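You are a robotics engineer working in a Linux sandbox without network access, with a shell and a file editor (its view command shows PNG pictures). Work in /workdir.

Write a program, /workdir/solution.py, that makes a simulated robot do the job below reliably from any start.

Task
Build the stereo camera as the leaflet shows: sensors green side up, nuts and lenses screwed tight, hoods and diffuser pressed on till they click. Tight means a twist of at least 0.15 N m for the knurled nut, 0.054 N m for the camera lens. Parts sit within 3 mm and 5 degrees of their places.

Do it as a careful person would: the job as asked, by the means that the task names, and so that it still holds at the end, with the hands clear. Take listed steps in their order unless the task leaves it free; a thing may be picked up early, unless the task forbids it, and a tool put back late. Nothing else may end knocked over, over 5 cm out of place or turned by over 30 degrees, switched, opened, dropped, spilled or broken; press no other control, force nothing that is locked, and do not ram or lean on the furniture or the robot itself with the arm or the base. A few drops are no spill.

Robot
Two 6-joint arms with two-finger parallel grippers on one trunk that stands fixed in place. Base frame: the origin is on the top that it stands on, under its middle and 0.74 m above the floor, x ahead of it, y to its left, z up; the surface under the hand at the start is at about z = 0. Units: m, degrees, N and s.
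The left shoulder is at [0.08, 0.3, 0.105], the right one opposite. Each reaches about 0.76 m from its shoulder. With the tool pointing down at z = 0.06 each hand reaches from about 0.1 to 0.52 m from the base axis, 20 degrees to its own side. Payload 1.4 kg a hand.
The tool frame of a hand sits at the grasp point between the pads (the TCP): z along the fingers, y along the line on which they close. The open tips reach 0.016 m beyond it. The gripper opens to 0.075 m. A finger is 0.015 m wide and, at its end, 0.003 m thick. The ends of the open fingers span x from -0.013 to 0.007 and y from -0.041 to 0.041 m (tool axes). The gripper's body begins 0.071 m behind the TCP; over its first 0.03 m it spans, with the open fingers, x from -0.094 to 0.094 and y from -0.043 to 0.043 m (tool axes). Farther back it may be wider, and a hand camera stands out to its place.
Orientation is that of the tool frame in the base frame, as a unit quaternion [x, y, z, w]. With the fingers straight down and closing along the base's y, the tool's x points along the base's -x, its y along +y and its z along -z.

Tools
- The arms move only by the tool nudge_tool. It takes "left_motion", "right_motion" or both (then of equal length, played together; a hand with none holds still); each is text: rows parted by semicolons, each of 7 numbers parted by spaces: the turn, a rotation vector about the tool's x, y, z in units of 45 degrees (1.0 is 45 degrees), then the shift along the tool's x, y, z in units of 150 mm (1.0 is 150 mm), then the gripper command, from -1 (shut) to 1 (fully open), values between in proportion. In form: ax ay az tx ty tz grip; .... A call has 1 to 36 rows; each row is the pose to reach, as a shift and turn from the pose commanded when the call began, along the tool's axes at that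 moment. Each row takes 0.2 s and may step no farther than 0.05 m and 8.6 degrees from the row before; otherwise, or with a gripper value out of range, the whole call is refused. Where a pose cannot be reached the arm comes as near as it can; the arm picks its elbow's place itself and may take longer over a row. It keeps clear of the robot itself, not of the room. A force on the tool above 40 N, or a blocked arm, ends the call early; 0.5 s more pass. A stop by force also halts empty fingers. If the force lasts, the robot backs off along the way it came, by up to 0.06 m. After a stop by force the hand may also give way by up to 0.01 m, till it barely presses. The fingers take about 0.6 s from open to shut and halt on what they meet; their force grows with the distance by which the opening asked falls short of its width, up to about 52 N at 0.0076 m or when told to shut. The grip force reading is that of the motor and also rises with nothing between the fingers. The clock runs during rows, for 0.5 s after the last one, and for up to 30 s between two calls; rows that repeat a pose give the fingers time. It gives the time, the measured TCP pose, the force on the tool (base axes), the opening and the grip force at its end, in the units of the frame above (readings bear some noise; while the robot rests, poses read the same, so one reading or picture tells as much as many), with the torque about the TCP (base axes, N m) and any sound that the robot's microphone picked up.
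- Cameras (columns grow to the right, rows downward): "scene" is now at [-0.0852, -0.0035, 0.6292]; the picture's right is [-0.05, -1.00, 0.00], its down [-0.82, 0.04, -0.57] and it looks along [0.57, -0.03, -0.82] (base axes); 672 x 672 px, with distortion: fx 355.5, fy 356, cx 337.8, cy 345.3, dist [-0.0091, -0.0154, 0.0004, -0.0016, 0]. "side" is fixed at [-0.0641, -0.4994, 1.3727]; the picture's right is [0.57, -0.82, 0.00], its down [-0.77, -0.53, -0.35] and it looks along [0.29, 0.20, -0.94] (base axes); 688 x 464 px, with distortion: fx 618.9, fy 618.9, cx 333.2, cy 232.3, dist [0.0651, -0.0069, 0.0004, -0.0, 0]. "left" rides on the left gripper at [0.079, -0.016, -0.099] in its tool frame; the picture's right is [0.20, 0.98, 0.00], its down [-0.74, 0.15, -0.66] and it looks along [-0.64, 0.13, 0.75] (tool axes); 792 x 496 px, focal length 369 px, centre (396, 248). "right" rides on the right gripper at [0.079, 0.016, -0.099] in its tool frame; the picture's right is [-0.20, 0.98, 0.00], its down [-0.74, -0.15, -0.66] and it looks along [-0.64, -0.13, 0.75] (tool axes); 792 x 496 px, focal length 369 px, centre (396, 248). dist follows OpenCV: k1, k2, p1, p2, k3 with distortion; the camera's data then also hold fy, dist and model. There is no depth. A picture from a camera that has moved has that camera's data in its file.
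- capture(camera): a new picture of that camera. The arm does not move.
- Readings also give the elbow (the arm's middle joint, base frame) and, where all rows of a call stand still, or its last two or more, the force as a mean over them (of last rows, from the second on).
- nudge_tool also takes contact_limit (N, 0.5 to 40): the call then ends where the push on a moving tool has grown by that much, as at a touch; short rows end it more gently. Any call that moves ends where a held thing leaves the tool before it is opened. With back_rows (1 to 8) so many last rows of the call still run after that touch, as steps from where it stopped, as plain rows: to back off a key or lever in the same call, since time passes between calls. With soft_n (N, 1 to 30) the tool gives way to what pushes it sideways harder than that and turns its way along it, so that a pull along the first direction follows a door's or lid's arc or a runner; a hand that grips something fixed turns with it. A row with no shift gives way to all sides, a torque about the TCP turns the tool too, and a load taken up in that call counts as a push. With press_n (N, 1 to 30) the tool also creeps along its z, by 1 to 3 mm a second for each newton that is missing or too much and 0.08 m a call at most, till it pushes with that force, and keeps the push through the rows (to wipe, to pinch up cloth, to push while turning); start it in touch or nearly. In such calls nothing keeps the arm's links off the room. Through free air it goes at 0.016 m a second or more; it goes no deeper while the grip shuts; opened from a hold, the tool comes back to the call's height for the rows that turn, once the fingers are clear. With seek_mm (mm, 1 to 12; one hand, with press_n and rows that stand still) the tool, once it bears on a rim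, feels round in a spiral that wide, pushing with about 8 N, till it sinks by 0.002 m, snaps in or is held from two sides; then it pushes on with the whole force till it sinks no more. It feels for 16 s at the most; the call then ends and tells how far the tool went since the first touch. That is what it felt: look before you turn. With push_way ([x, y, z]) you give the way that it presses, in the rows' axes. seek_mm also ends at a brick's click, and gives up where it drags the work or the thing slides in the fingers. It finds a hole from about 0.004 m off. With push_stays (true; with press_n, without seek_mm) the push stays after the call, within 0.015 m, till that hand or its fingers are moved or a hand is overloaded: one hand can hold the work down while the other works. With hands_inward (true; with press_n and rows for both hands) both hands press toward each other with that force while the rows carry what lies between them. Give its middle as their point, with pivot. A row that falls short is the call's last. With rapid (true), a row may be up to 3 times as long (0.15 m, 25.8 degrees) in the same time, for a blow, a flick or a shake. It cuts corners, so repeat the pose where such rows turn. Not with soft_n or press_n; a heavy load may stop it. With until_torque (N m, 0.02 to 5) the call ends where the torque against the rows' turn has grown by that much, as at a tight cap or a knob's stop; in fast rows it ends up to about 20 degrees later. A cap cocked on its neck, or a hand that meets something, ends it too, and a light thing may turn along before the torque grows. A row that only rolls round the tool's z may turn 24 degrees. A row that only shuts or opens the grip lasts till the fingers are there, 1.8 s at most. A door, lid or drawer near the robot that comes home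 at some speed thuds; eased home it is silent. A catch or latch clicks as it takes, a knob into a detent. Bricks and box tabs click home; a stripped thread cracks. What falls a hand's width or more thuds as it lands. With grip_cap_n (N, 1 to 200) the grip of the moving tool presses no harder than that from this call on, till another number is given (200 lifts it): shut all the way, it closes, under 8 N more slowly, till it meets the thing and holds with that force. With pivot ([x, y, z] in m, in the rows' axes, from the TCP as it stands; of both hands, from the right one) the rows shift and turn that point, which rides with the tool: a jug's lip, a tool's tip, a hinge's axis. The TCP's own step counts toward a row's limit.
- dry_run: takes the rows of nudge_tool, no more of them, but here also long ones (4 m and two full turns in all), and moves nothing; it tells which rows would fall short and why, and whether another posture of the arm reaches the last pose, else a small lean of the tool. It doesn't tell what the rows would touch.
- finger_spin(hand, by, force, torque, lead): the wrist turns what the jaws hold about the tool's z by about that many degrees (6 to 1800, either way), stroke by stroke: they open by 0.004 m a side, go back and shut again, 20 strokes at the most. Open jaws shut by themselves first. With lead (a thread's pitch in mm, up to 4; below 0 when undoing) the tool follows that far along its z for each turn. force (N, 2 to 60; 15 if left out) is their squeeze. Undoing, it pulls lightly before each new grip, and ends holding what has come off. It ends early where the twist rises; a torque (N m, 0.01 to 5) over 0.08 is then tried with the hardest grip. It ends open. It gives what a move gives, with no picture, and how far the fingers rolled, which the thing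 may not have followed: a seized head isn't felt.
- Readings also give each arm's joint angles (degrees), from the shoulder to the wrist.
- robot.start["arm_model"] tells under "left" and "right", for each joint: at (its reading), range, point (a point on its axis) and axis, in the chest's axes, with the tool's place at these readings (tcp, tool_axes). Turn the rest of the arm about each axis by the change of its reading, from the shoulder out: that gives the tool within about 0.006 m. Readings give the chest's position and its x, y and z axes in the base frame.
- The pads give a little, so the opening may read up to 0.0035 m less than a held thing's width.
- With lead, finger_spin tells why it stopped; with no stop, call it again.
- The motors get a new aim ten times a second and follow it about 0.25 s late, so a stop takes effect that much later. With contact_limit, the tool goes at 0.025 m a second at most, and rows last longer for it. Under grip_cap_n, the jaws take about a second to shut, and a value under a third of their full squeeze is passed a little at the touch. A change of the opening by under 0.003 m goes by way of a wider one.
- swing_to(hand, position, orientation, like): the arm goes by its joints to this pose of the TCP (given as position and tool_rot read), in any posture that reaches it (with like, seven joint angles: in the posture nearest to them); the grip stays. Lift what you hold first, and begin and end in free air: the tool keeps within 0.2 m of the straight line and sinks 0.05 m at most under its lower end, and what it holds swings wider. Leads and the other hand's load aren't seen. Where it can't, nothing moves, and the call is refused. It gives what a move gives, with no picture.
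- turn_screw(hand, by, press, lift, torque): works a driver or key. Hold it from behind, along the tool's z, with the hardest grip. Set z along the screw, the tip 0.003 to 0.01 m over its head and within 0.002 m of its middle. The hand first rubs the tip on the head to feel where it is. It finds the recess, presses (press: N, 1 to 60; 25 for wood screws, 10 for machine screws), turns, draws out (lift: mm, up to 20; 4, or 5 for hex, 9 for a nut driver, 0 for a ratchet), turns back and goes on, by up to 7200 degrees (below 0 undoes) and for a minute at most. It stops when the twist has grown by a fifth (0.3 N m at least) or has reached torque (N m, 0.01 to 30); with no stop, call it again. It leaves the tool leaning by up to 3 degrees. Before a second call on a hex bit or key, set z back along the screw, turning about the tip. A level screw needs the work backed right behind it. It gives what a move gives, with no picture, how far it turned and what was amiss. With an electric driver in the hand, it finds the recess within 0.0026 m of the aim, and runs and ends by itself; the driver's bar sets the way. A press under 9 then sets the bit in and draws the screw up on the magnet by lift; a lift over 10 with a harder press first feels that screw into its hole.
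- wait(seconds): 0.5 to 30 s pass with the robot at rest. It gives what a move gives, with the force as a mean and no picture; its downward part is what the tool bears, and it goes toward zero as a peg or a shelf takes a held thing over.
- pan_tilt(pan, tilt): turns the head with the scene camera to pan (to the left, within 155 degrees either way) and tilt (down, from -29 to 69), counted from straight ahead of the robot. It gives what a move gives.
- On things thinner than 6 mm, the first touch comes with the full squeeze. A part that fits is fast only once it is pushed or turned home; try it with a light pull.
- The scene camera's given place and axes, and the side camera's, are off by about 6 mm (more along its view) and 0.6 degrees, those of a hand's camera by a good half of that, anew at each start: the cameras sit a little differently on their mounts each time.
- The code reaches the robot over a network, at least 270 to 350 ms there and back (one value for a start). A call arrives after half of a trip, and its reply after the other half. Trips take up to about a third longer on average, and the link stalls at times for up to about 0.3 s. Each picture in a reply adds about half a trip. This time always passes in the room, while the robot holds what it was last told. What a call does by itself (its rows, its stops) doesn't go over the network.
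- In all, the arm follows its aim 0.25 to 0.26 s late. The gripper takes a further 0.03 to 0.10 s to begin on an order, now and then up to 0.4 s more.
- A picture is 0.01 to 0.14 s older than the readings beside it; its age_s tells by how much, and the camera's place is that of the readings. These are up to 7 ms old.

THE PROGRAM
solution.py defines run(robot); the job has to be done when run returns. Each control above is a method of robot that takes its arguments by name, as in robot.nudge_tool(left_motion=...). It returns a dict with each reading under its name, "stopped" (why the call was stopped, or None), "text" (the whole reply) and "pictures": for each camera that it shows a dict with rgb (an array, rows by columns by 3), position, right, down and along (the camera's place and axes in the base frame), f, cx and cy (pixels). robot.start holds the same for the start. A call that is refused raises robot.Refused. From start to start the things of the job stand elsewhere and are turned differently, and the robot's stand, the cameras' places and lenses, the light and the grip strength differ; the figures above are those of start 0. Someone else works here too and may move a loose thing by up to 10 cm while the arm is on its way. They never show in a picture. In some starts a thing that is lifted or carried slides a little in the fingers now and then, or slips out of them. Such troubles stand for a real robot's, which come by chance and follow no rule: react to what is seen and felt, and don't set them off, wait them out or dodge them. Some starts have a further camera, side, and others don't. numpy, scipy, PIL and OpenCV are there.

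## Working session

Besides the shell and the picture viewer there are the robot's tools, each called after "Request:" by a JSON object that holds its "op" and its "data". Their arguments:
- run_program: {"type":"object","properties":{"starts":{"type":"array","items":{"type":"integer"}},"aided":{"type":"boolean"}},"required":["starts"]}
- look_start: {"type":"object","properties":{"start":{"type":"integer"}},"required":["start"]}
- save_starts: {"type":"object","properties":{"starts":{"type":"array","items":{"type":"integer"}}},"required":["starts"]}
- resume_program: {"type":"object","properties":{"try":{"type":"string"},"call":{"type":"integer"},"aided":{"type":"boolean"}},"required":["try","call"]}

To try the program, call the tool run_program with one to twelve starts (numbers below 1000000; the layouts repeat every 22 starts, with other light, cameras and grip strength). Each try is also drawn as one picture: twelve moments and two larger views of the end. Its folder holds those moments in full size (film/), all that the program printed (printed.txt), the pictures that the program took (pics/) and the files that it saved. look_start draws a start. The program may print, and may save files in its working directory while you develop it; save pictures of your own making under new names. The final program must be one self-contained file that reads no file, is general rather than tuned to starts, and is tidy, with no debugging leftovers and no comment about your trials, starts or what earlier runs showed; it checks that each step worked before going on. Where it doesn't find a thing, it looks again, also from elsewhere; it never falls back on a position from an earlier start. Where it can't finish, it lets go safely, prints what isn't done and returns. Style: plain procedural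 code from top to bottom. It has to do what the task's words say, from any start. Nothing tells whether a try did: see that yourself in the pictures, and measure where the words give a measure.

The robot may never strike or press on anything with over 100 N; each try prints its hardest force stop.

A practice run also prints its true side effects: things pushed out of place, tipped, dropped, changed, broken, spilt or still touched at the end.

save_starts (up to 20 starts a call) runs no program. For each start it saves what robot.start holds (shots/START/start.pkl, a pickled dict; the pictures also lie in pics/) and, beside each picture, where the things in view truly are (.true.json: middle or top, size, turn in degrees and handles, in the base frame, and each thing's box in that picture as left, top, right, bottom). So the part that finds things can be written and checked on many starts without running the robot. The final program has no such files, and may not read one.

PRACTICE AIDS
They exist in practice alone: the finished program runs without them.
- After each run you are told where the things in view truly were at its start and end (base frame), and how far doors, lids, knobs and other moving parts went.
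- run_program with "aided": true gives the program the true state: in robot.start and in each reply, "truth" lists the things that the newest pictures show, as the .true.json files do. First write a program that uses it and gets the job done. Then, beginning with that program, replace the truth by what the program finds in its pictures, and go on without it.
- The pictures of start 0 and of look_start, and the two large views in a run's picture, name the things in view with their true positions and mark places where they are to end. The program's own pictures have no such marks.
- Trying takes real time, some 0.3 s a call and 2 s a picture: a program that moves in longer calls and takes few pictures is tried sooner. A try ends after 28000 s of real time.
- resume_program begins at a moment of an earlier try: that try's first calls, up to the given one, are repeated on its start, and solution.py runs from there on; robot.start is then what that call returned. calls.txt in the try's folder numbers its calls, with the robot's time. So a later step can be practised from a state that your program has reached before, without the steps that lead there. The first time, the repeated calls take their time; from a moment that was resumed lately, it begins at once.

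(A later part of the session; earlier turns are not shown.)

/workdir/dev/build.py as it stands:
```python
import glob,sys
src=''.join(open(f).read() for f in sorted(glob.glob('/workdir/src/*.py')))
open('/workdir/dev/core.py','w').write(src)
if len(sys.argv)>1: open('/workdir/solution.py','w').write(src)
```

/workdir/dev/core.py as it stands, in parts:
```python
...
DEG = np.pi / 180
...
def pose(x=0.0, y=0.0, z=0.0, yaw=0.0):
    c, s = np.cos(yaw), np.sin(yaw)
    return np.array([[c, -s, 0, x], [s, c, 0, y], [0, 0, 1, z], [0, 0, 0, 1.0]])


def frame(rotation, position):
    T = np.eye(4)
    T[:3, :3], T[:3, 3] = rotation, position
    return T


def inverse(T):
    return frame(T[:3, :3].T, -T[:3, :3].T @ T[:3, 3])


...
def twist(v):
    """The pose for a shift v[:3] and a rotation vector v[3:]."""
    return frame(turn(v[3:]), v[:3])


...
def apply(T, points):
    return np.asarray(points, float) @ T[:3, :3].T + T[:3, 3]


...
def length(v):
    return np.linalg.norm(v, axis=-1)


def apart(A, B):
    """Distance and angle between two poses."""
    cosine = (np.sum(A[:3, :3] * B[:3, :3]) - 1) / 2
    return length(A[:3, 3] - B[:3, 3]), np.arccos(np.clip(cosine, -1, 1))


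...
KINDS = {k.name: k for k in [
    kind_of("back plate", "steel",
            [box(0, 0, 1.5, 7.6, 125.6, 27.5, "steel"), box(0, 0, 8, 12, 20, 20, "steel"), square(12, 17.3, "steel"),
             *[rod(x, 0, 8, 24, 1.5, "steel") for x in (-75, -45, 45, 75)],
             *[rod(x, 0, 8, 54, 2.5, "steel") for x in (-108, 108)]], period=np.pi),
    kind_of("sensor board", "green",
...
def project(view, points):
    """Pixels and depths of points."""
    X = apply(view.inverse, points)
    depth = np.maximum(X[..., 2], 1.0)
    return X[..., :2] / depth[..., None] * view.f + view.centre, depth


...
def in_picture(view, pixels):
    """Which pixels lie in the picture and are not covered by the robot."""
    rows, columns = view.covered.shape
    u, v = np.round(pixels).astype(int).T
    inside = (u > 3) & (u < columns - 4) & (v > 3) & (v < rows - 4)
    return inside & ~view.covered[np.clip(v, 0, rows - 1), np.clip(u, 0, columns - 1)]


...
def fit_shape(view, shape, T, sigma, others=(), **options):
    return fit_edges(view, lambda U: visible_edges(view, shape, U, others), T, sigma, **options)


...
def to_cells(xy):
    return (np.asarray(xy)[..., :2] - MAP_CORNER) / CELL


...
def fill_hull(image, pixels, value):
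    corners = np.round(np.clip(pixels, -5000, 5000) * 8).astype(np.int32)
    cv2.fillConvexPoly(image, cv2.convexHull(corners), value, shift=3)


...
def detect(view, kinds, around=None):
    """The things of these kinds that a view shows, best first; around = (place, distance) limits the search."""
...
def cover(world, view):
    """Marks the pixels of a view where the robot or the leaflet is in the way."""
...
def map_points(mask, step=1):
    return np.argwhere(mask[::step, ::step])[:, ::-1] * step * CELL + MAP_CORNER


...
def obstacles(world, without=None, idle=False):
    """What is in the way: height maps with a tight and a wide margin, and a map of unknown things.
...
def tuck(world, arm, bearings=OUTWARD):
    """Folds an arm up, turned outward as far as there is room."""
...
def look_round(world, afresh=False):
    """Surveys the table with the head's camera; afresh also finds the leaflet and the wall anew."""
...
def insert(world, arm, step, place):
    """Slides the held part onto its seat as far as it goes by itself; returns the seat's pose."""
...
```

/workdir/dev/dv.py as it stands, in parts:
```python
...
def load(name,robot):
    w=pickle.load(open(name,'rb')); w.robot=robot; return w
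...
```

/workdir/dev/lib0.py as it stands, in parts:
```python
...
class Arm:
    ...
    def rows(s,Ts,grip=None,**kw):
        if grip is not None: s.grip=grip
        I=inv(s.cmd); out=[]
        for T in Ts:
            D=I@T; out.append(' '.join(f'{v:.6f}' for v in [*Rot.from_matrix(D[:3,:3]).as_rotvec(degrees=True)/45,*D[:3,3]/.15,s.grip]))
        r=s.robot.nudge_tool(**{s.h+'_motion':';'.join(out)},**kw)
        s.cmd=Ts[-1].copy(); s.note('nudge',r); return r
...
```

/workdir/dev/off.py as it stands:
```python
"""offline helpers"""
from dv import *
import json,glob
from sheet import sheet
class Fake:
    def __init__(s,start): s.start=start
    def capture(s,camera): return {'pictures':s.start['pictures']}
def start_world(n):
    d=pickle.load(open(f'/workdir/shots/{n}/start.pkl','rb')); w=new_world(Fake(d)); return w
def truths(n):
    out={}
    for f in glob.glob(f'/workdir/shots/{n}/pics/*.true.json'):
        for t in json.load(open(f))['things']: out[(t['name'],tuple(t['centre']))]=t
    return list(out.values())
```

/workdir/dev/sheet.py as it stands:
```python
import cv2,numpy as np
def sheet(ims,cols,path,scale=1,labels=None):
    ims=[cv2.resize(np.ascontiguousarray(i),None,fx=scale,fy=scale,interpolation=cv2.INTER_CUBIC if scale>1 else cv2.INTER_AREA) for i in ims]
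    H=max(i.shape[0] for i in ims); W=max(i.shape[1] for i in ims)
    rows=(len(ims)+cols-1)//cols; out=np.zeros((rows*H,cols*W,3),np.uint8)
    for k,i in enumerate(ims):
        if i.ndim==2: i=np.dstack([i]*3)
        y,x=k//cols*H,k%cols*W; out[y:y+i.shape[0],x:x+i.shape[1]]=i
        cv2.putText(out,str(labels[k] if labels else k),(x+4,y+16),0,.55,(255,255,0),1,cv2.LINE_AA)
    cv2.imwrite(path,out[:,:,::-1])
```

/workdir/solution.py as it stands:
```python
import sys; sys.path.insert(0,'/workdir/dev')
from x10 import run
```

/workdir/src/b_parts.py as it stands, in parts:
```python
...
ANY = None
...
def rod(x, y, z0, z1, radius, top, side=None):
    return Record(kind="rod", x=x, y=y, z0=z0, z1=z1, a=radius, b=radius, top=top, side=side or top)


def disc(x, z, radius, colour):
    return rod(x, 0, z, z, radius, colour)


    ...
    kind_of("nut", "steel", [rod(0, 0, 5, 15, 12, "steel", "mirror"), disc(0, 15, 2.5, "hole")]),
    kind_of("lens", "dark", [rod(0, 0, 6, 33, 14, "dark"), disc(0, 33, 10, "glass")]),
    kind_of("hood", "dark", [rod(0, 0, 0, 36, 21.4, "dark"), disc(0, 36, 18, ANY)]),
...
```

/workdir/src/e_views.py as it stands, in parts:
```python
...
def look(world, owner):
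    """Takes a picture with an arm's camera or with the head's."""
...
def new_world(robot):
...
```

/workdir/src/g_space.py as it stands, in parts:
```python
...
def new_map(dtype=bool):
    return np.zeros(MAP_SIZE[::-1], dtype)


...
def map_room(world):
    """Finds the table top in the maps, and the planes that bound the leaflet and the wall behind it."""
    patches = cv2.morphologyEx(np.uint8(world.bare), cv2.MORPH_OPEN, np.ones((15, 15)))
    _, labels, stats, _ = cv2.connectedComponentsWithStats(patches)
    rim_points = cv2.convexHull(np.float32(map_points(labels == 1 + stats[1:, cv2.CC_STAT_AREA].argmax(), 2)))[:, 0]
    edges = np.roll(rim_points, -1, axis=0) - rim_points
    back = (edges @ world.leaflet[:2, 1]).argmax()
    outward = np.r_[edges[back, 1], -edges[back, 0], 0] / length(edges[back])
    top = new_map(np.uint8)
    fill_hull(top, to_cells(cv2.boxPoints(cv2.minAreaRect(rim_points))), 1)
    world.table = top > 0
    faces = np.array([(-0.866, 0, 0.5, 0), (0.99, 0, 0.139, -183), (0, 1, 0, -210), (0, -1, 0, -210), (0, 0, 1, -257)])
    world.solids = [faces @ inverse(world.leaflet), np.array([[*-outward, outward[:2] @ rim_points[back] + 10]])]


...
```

```bash
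cd /workdir/runs/017_start13; grep -B1 -A1 "camera lens" out.txt | grep -v "^--" | grep -E "truth|seen" | cut -c1-200 | sed 's/(.camera back plate.[^)]*), //; s/(.lens holder.[^)]*), //' | head -24; ls; ls pics | tail -50 | tr '\n' ' '; grep -h -A12 "camera lens" ../../shots/13/pics/000_scene.true.json | tr -d ' \n' | cut -c1-300
```

```text
   truth [('camera lens', [0.374, 0.077, 0.059], -124.0, 2)]
     seen 0.79 plate [ 0.12 -0.13 -0.18 -0.02  0.05 -0.02] 0.93 part [-0.18  0.27  2.17]
   truth [('camera lens', [0.373, 0.077, 0.057], -124.0, 2)]
     seen 0.90 plate [ 0.8   0.49 -0.51 -0.28 -0.13 -0.3 ] 0.84 part [ 0.17 -0.41  3.07]
   truth [('camera lens', [0.373, 0.077, 0.057], 145.0, 1)]
     seen 0.92 plate [ 0.12  0.26  0.44 -0.24  0.18 -0.38] 0.72 part [ 0.45 -0.53  2.09]
   truth [('camera lens', [0.373, 0.078, 0.057], -44.0, 2)]
     seen 0.93 plate [ 0.19 -0.09  0.05 -0.02  0.11 -0.08] 0.79 part [ 0.38 -0.43  2.39]
   truth [('camera lens', [0.373, 0.077, 0.057], 127.0, 2)]
     seen 0.94 plate [-0.25  0.03  0.27  0.01  0.01  0.03] 0.71 part [ 0.44 -0.51  2.56]
   truth [('camera lens', [0.373, 0.077, 0.056], -62.0, 2)]
     seen 0.93 plate [-0.09 -0.21  0.05  0.02 -0.02  0.  ] 0.70 part [ 0.5  -0.45  2.09]
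   truth [('camera lens', [0.373, 0.077, 0.056], 109.0, 2)]
     seen 0.93 plate [ 0.35  0.06 -0.27 -0.06  0.02 -0.01] 0.81 part [ 0.18 -0.8   1.33]
   truth [('camera lens', [0.373, 0.077, 0.055], -79.0, 2)]
     seen 0.93 plate [-0.26  0.03  0.1  -0.06 -0.   -0.03] 0.71 part [ 0.2  -0.74  0.93]
   truth [('camera lens', [0.373, 0.077, 0.055], 91.0, 2)]
     seen 0.95 plate [-0.03  0.15  0.16 -0.02  0.06 -0.02] 0.67 part [ 0.06 -0.34  1.13]
   truth [('camera lens', [0.374, 0.077, 0.055], -97.0, 1)]
     seen 0.87 plate [ 0.9  -0.61 -0.44  0.89 -0.12  0.68] 0.76 part [-0.   -0.24 -0.02]
   truth [('camera lens', [0.373, 0.076, 0.054], -122.0, 1)]
calls.txt
film
film.png
g351.png
log.pkl
m355.png
m357.png
out.txt
pics
printed.txt
solution.py
w364.pkl
w424.pkl
w432.pkl
396_left.json 396_left.png 405_left.json 405_left.png 409_left.json 409_left.png 411_left.json 411_left.png 415_scene.json 415_scene.png 417_left.json 417_left.png 418_scene.json 418_scene.png 421_left.json 421_left.png 422_scene.json 422_scene.png 428_left.json 428_left.png 429_scene.json 429_scene.png 435_left.json 435_left.png 436_scene.json 436_scene.png 442_left.json 442_left.png 443_scene.json 443_scene.png 449_left.json 449_left.png 450_scene.json 450_scene.png 456_left.json 456_left.png 457_scene.json 457_scene.png 463_left.json 463_left.png 464_scene.json 464_scene.png 470_left.json 470_left.png 471_scene.json 471_scene.png 477_left.json 477_left.png 478_scene.json 478_scene.png {"time_s":0.0,"things":[{"name":"camerabackplate","centre":[0.376,0.136,0.027],"size":[0.252,0.056,0.054],"yaw":-93.0,"tilt":0,"foot_top_z":[0.0,0.054],"box":[252,311,378,359]},{"name":"sensorboard","centre":[0.543,0.423,0.004],"size":[0.04,0.036,0.008],"yaw":53.0,"tilt":0,"foot_top_z":[0.0,0.008],"
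```

```bash
cd /workdir/runs/017_start13; ls pics | grep left.png | tr '\n' ' '; python - <<'E'
import cv2,sys,glob,json
sys.path.insert(0,'/workdir/dev')
from sheet import sheet
fs=sorted(glob.glob('pics/*left.png'))[-18:]
fs=[fs[i] for i in (0,1,2,3,6,17)]
ims=[]
for f in fs:
    im=cv2.imread(f)[:,:,::-1].astype('float32'); im=(255*(im/255)**0.6).astype('uint8'); ims.append(im[90:330,300:540])
sheet(ims,3,'/workdir/view/a.png',2.4,fs)
for t in json.load(open('/workdir/shots/13/pics/000_scene.true.json'))['things']:
    if 'lens' in t['name']: print(t)
E
```

```text
394_left.png 396_left.png 405_left.png 409_left.png 411_left.png 417_left.png 421_left.png 428_left.png 435_left.png 442_left.png 449_left.png 456_left.png 463_left.png 470_left.png 477_left.png Traceback (most recent call last):
  File "<stdin>", line 5, in <module>
IndexError: list index out of range
```

View /workdir/view/a.png

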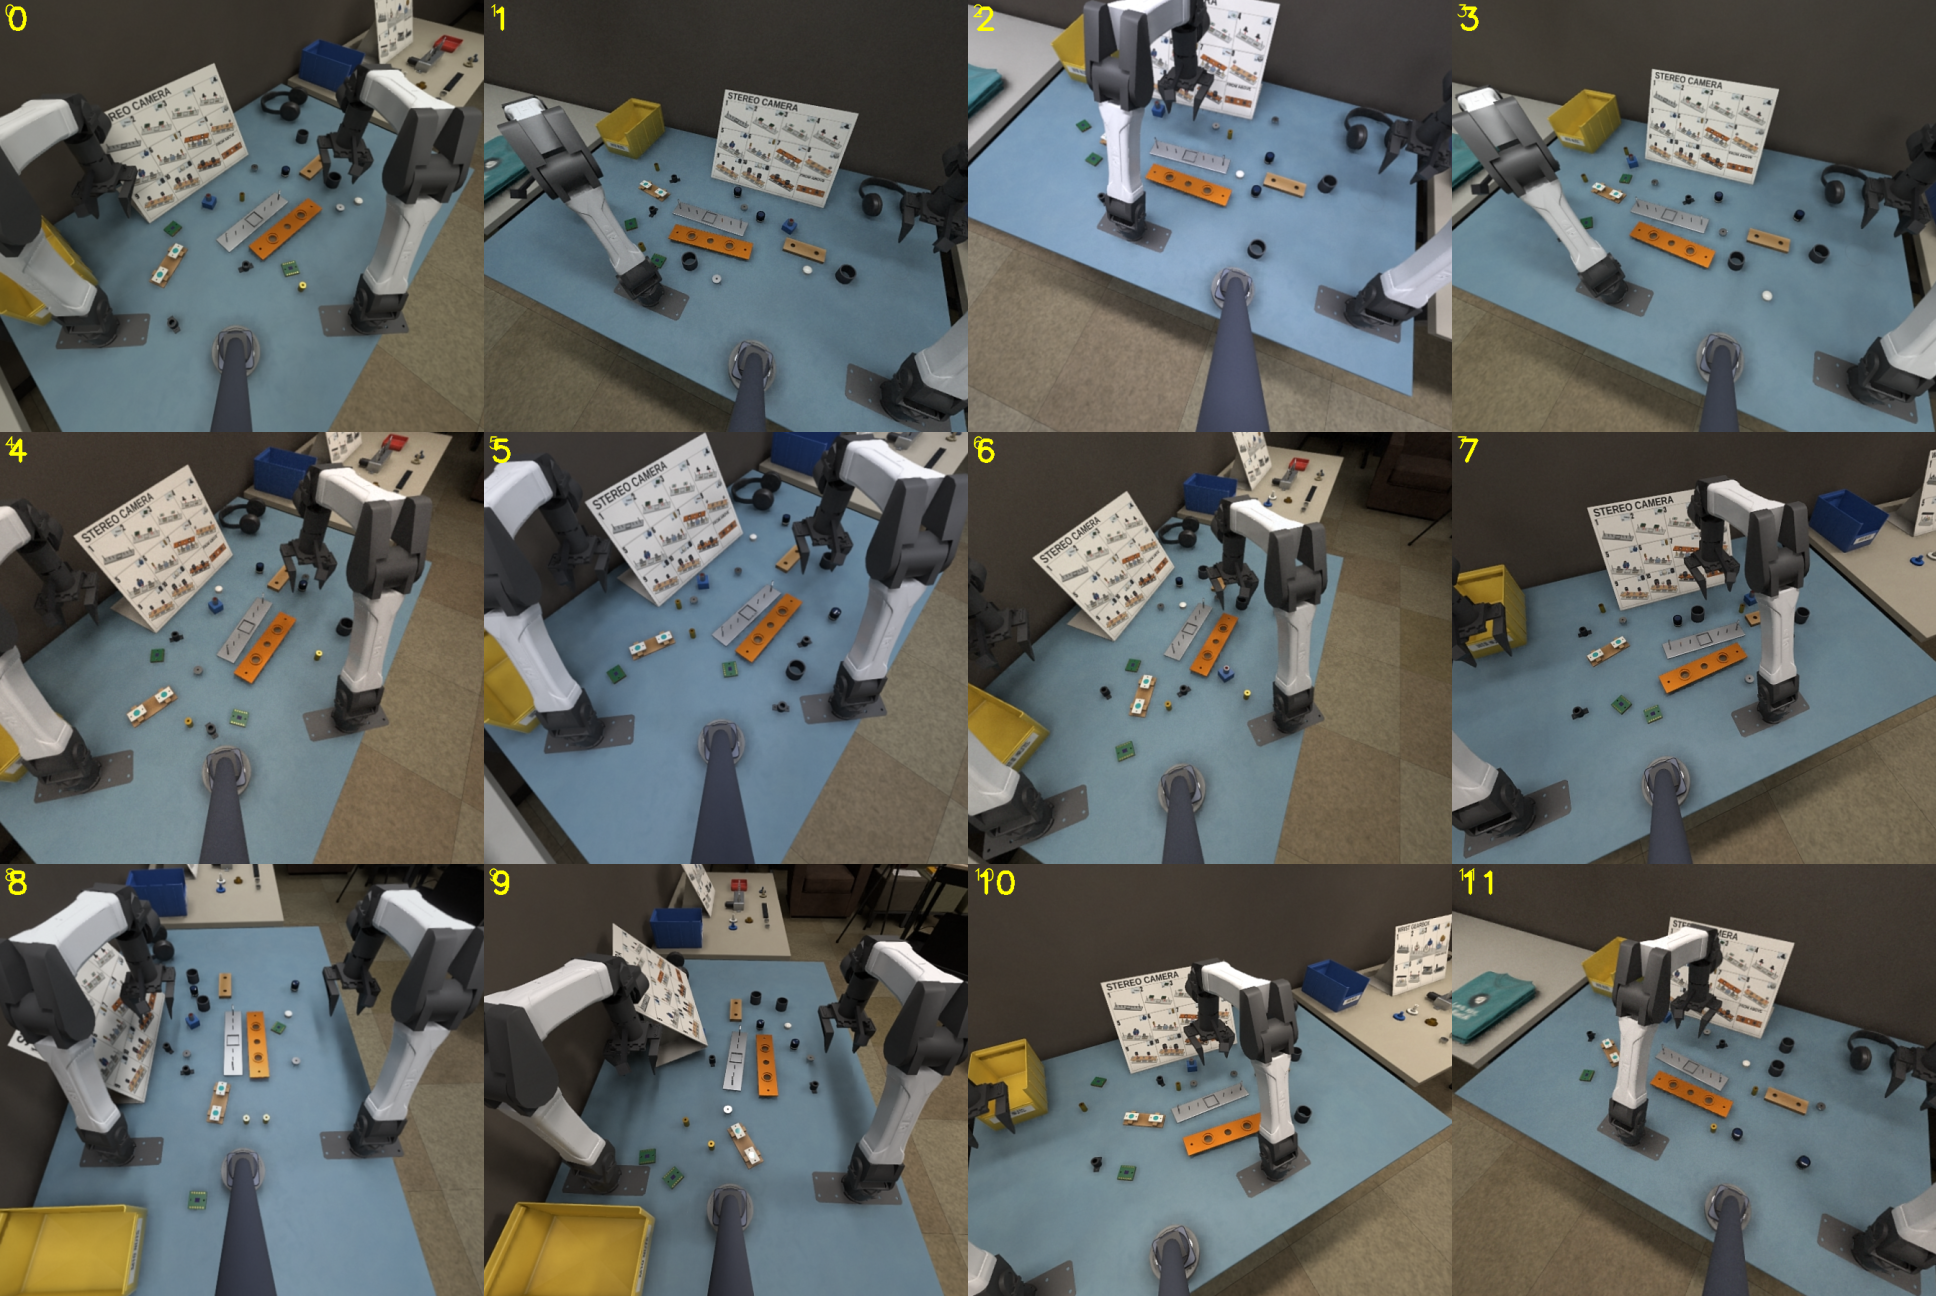

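```bash
cd /workdir/runs/017_start13; python - <<'E'
import cv2,sys,glob,json
sys.path.insert(0,'/workdir/dev')
from sheet import sheet
fs=sorted(glob.glob('pics/*left.png'))
fs=[fs[i] for i in (1,2,3,5,6,14)]
ims=[]
for f in fs:
    im=cv2.imread(f)[:,:,::-1].astype('float32'); im=(255*(im/255)**0.6).astype('uint8'); ims.append(im[90:310,300:520])
sheet(ims,3,'/workdir/view/c.png',2.2,fs)
for t in json.load(open('/workdir/shots/13/pics/000_scene.true.json'))['things']:
    if 'lens' in t['name']: print(t)
E
```

```text
{'name': 'lens holder', 'centre': [0.244, 0.306, 0.012], 'size': [0.04, 0.021, 0.024], 'yaw': -14.0, 'tilt': 0, 'foot_top_z': [0.0, 0.024], 'box': [204, 369, 222, 391]}
{'name': 'lens holder', 'centre': [0.31, 0.518, 0.012], 'size': [0.04, 0.021, 0.024], 'yaw': -32.0, 'tilt': 0, 'foot_top_z': [0.0, 0.024]}
{'name': 'camera lens', 'centre': [0.474, -0.028, 0.017], 'size': [0.028, 0.028, 0.033], 'yaw': -144.0, 'tilt': 0, 'foot_top_z': [0.0, 0.033], 'box': [392, 297, 406, 315]}
{'name': 'lens hood', 'centre': [0.31, -0.272, 0.018], 'size': [0.043, 0.043, 0.036], 'yaw': -125.0, 'tilt': 0, 'foot_top_z': [0.0, 0.036], 'box': [510, 374, 542, 404]}
{'name': 'camera lens', 'centre': [0.247, -0.153, 0.017], 'size': [0.028, 0.028, 0.033], 'yaw': -40.0, 'tilt': 0, 'foot_top_z': [0.0, 0.033], 'box': [451, 400, 471, 421]}
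{'name': 'lens hood', 'centre': [0.457, -0.182, 0.018], 'size': [0.043, 0.043, 0.036], 'yaw': 127.0, 'tilt': 0, 'foot_top_z': [0.0, 0.036], 'box': [460, 308, 486, 336]}
```

View /workdir/view/c.png

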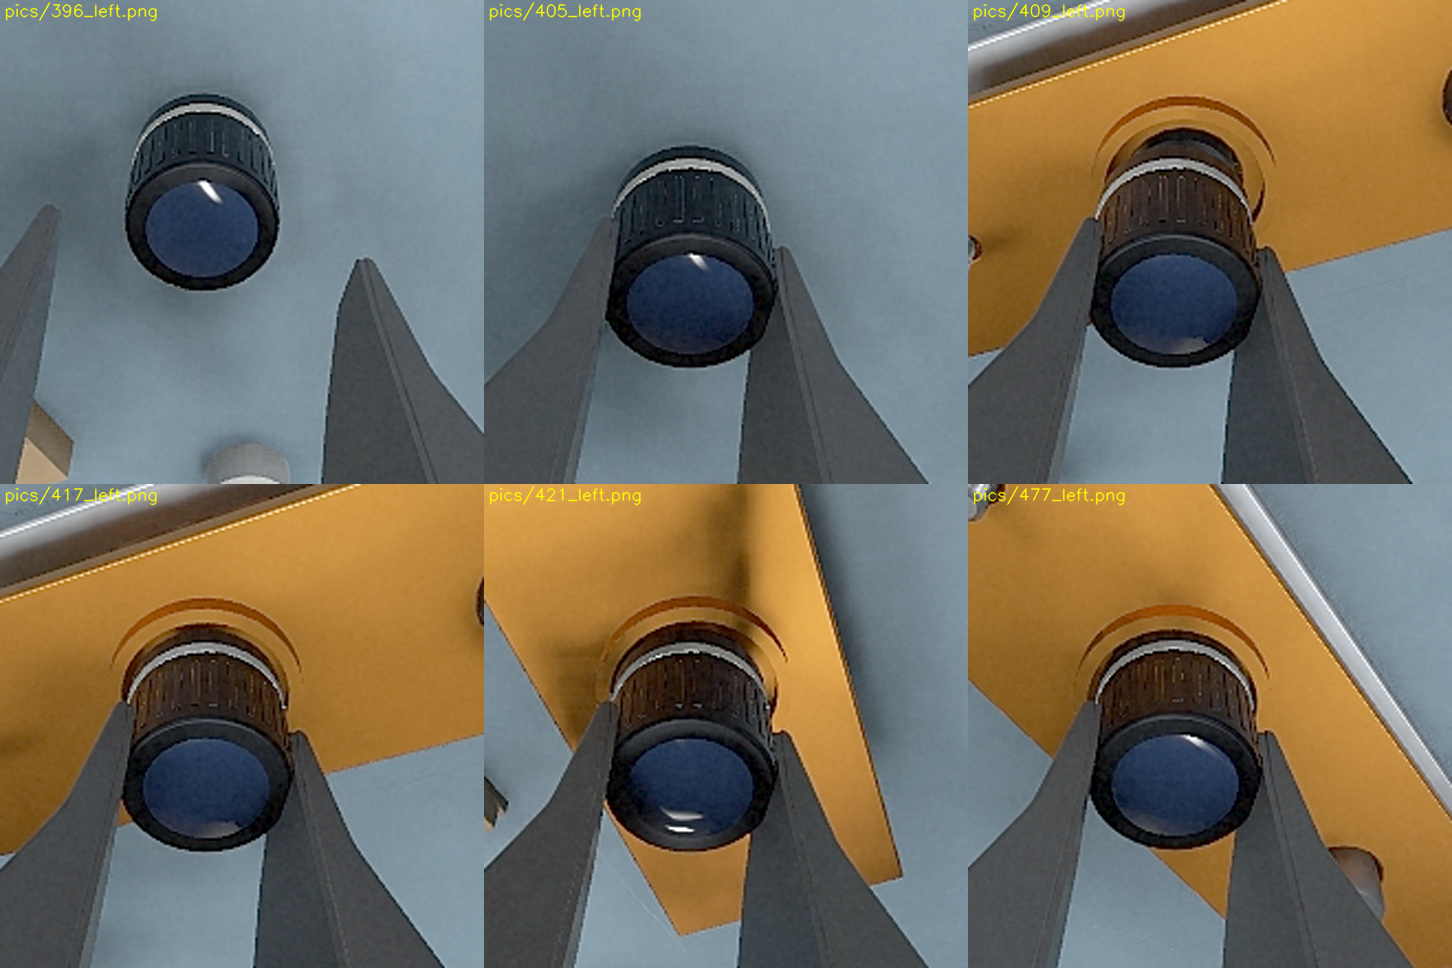

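```bash
cd /workdir/dev; cat >> off.py <<'E'
class FileBot:
    def __init__(s,png): s.png=png
    def capture(s,camera):
        d=json.load(open(s.png[:-4]+'.json')); d['rgb']=cv2.imread(s.png)[:,:,::-1].copy(); return {'pictures':{camera:d}}
def file_view(w,png,opening=None):
    name=png[:-4].split('_')[-1]; w.robot=FileBot(png); o=w.head if name=='scene' else w.arms[name]
    if opening is not None: o.opening=opening
    return look(w,o)
E
cat > t_lens.py <<'E'
from off import *
w=load('/workdir/runs/017_start13/w424.pkl',None); k=KINDS['lens']
out=[]
for f,op in (('396',50),('405',26)):
    v=file_view(w,f'/workdir/runs/017_start13/pics/{f}_left.png',op)
    top=[rod(0,0,18,33,14,'dark'),disc(0,33,10,'glass')]
    T,su,_=fit_shape(v,[disc(0,33,10,'glass')],pose(247,-153) if 0 else pose(474,-28),(5,5,.01,1e-3,1e-3,1e-3),search=20); print(su,T[:3,3])
    eye=apply(inverse(T),v.pose[:3,3]); a0=np.arctan2(eye[1],eye[0])
    for name,ang in (('near',a0+np.linspace(-1.25,1.25,40)),('all',np.linspace(0,6.28,80))):
      res=[]
      for z in np.arange(0,35,.2) if name=='near' else np.arange(30,35,.2):
        for r in np.arange(9,15,.1):
            P=np.c_[r*np.cos(ang),r*np.sin(ang),0*ang+z]; px=project(v,apply(T,P))[0]; t=np.gradient(px,axis=0); n=t[:,::-1]*(-1,1)/length(t)[:,None]
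            g=lambda p: cv2.remap(v.smooth,np.float32(p[None]),None,cv2.INTER_CUBIC)[0]
            res.append((np.mean(np.minimum(length(g(px+.5*n)-g(px-.5*n)),60)*in_picture(v,px)),z,r))
      res.sort(reverse=True); keep=[]
      for s,z,r in res:
        if all(abs((z-b)*.6-(r-c)*.8)>.8 for a,b,c in keep): keep.append((s,z,r))
        if len(keep)>5: break
      print(f,name,[tuple(np.round(x,1)) for x in np.array(keep).tolist()])
E
python t_lens.py | sed 's/np.float64//g; s/(\([0-9.]*\))/\1/g'
```

```text
0.0 [474. -28.   0.]
396 near [(0.0, 34.8, 14.9), (0.0, 34.8, 13.8), (0.0, 34.8, 12.7), (0.0, 34.8, 11.6), (0.0, 34.8, 10.5), (0.0, 34.8, 9.4)]
396 all [(0.0, 34.8, 14.9), (0.0, 34.8, 13.8), (0.0, 34.8, 12.7), (0.0, 34.8, 11.6), (0.0, 34.8, 10.5), (0.0, 34.8, 9.4)]
0.0 [474. -28.   0.]
405 near [(0.0, 34.8, 14.9), (0.0, 34.8, 13.8), (0.0, 34.8, 12.7), (0.0, 34.8, 11.6), (0.0, 34.8, 10.5), (0.0, 34.8, 9.4)]
405 all [(0.0, 34.8, 14.9), (0.0, 34.8, 13.8), (0.0, 34.8, 12.7), (0.0, 34.8, 11.6), (0.0, 34.8, 10.5), (0.0, 34.8, 9.4)]
```

```bash
cd /workdir/dev; sed -i 's/pose(247,-153) if 0 else pose(474,-28)/pose(247,-153)/' t_lens.py; python t_lens.py | sed 's/np.float64//g; s/(\([0-9.]*\))/\1/g'
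```

```text
0.9696969696969697 [ 252.81 -153.95    0.  ]
396 near [(58.9, 13.0, 13.8), (55.7, 7.4, 12.9), (54.3, 10.2, 14.0), (53.2, 15.0, 14.3), (50.4, 12.2, 14.5), (49.4, 4.2, 11.5)]
396 all [(46.7, 32.0, 13.9), (42.3, 33.0, 13.6), (36.0, 31.0, 14.3), (35.9, 33.0, 10.1), (31.8, 33.6, 13.0), (26.6, 30.4, 14.9)]
1.0 [ 253.23 -153.77    0.  ]
405 near [(57.0, 12.6, 13.7), (56.0, 9.8, 13.9), (50.3, 6.2, 12.2), (46.8, 12.2, 14.7), (46.6, 15.0, 14.5), (44.0, 0.4, 9.1)]
405 all [(25.4, 32.8, 13.5), (23.1, 33.0, 10.1), (20.8, 32.0, 14.0), (20.6, 33.6, 13.0), (19.3, 34.2, 12.3), (18.5, 31.2, 14.6)]
```

```bash
cd /workdir; python - <<'E'
p='/workdir/src/b_parts.py'; s=open(p).read()
s=s.replace('''[rod(0, 0, 6, 33, 14, "dark"), disc(0, 33, 10, "glass")]),''','''[rod(0, 0, 12.7, 32.3, 14, "dark"), rod(0, 0, 10, 12.7, 13.9, ANY),
                             rod(0, 0, 6, 10, 12.2, "dark"), rod(0, 0, 0, 6, 6, ANY), disc(0, 33, 10.1, "glass")]),''')
open(p,'w').write(s)
E
python dev/build.py; cd dev; cat >> off.py <<'E'
class Ideal(Fake):
    def __init__(s,start):
        s.start=start; s.r={k:v for k,v in start.items() if k!='pictures'}; s.r['stopped']=None; s.rows=0
    def pan_tilt(s,**k): return s.r
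    def nudge_tool(s,**k):
        h='left' if 'left_motion' in k else 'right'; rows=np.array([list(map(float,r.split())) for r in k[h+'_motion'].split(';')]); s.rows+=len(rows)
        T=frame(Rotation.from_quat(s.r[h+'_tool_rot']).as_matrix(),1000*np.array(s.r[h+'_position']))@twist(np.r_[rows[-1,3:6]*150,rows[-1,:3]*45*DEG])
        s.r[h+'_tool_rot']=Rotation.from_matrix(T[:3,:3]).as_quat(); s.r[h+'_position']=T[:3,3]/1000; s.r[h+'_opening']=(rows[-1,6]+1)*.0375; return s.r
def draw_map(w,space=None,extra=()):
    space=space or obstacles(w); im=np.zeros((*w.bare.shape,3),np.uint8); im[w.table]=40; im[w.seen&~w.bare&w.table]=(120,120,0); im[w.bare]=(70,110,140); im[space.tight>0]=(255,255,255); im[space.tight>=140]=(255,0,0)
    P=np.c_[map_points(np.ones_like(w.bare),1),np.full(w.bare.size,20),np.ones(w.bare.size)]
    for f in w.solids: im[((P@f.T).max(1)<0).reshape(w.bare.shape)]//=np.uint8([1,3,1]); im[((P@f.T).max(1)<0).reshape(w.bare.shape),2]=200
    im=np.ascontiguousarray(im.transpose(1,0,2)[::-1,::-1]); return im[30:620,100:850]
E
cat > t_map.py <<'E'
from off import *
ims=[]
for n in map(int,sys.argv[1:]):
    d=pickle.load(open(f'/workdir/shots/{n}/start.pkl','rb')); w=new_world(Ideal(d)); t=time.time()
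    look_round(w,True); t1=time.time()
    for a in w.arms.values(): tuck(w,a)
    print(n,f'{t1-t:.1f} {time.time()-t1:.1f}',len(w.things),w.robot.rows,[round(a.rest[0]/DEG) for a in w.arms.values()]); ims.append(draw_map(w))
    w.robot=None; pickle.dump(w,open(f'/tmp/w{n}.pkl','wb'))
sheet(ims,4,'/workdir/view/a.png',.6)
E
python t_map.py 0 1 2 7 8 9 14 19
```

```text
0 9.9 0.1 17 19 [40, -40]
1 11.2 0.1 16 17 [40, -40]
2 8.3 0.1 15 19 [40, -40]
7 11.1 0.1 16 18 [40, -40]
8 9.2 0.1 18 15 [-20, -40]
9 9.2 0.1 17 15 [0, -40]
14 9.7 0.1 15 23 [40, -40]
19 10.5 0.1 17 21 [40, -40]
```

View /workdir/view/a.png

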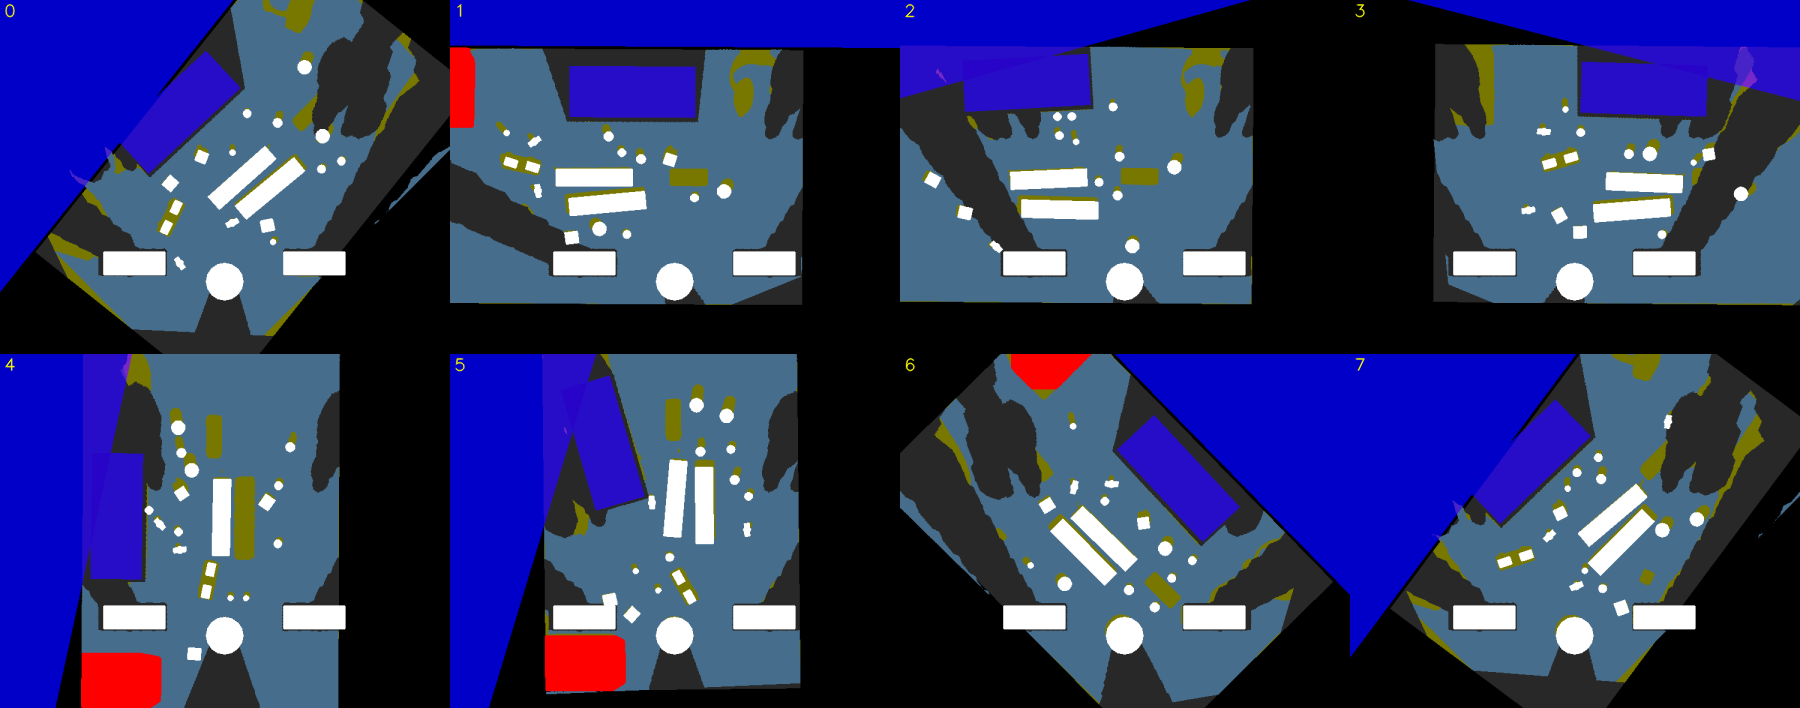

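```bash
cd /workdir/dev; cat > t_prof.py <<'E'
from off import *
import cProfile,pstats
d=pickle.load(open(f'/workdir/shots/0/start.pkl','rb')); w=new_world(Ideal(d))
cProfile.run('look_round(w,True)','/tmp/p'); pstats.Stats('/tmp/p').sort_stats('cumtime').print_stats(22)
E
python t_prof.py | grep -E "core|cv2|\{" | cut -c1-130 | sed 's/\/workdir\/dev\///'
```

```text
        1    0.000    0.000   11.025   11.025 {built-in method builtins.exec}
        1    0.001    0.001   11.024   11.024 core.py:1264(look_round)
        3    0.001    0.000    9.779    3.260 core.py:1240(observe)
        5    0.032    0.006    9.545    1.909 core.py:854(detect)
     1807    0.391    0.000    7.383    0.004 core.py:798(match_colours)
     7848    0.059    0.000    3.717    0.000 core.py:816(share)
     7848    3.627    0.000    3.627    0.000 {matchTemplate}
     5714    0.017    0.000    2.381    0.000 {built-in method builtins.sum}
     7848    0.025    0.000    2.364    0.000 core.py:824(<genexpr>)
      436    0.002    0.000    1.848    0.004 core.py:488(fit_shape)
      436    0.140    0.000    1.846    0.004 core.py:461(fit_edges)
     2857    0.086    0.000    1.438    0.001 core.py:786(painted)
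        1    0.003    0.003    1.156    1.156 core.py:883(find_leaflet)
        3    0.262    0.087    1.118    0.373 core.py:898(best_of)
    21418    0.634    0.000    1.045    0.000 core.py:315(project)
     1328    0.030    0.000    0.916    0.001 core.py:398(visible_edges)
     1322    0.002    0.000    0.907    0.001 core.py:489(<lambda>)
     7301    0.369    0.000    0.741    0.000 core.py:745(likeness)
    17206    0.189    0.000    0.712    0.000 core.py:775(rim)
    55232    0.641    0.000    0.659    0.000 core.py:61(apply)
```

```bash
cd /workdir; python - <<'E'
p='/workdir/src/g_space.py'; s=open(p).read()
a=s.index('    rim_points = cv2.convexHull'); b=s.index('    faces = np.array')
s=s[:a]+'''    corners = cv2.boxPoints(cv2.minAreaRect(np.float32(map_points(labels == 1 + stats[1:, cv2.CC_STAT_AREA].argmax()))))
    outward = [np.r_[a - b, 0] / length(a - b) for a, b in zip(corners, np.roll(corners, 1, axis=0))]
    outward = max(outward, key=lambda way: way @ world.leaflet[:3, 0])
    top = new_map(np.uint8)
    fill_hull(top, to_cells(corners), 1)
    world.table = top > 0
'''+s[b:]
s=s.replace("outward[:2] @ rim_points[back] + 10","(corners @ outward[:2]).max() + 10")
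open(p,'w').write(s)
E
python dev/build.py; cd dev; cat > t_pl.py <<'E'
from off import *
for n in range(40):
    w=start_world(n); v=cover(w,look(w,w.head)); o=f'{n}:'
    for name in ('back plate','front plate'):
        k=KINDS[name]
        for one in detect(v,[k])[:2]:
            T,su,_=fit_shape(v,k.shape,one.pose,(6,6,3,DEG,DEG,3*DEG),search=12,reaches=(6,4,3,2,1.5)); T2,su2,_=fit_shape(v,k.shape,one.pose,(6,6,3,DEG,DEG,3*DEG),reaches=(3,2,1.5))
            if su<.75 or one.colours<.65: o+=f' {name[0]} c{one.colours:.2f} e{one.edges:.2f} s{su:.2f} {su2:.2f} d{apart(T,one.pose)[0]:.0f}'
    if len(o)>4: print(o)
E
python t_pl.py
```

```text
1: b c0.40 e0.30 s0.50 0.38 d17
8: f c0.53 e0.45 s0.63 0.46 d31
24: b c0.90 e0.74 s0.74 0.74 d5
```

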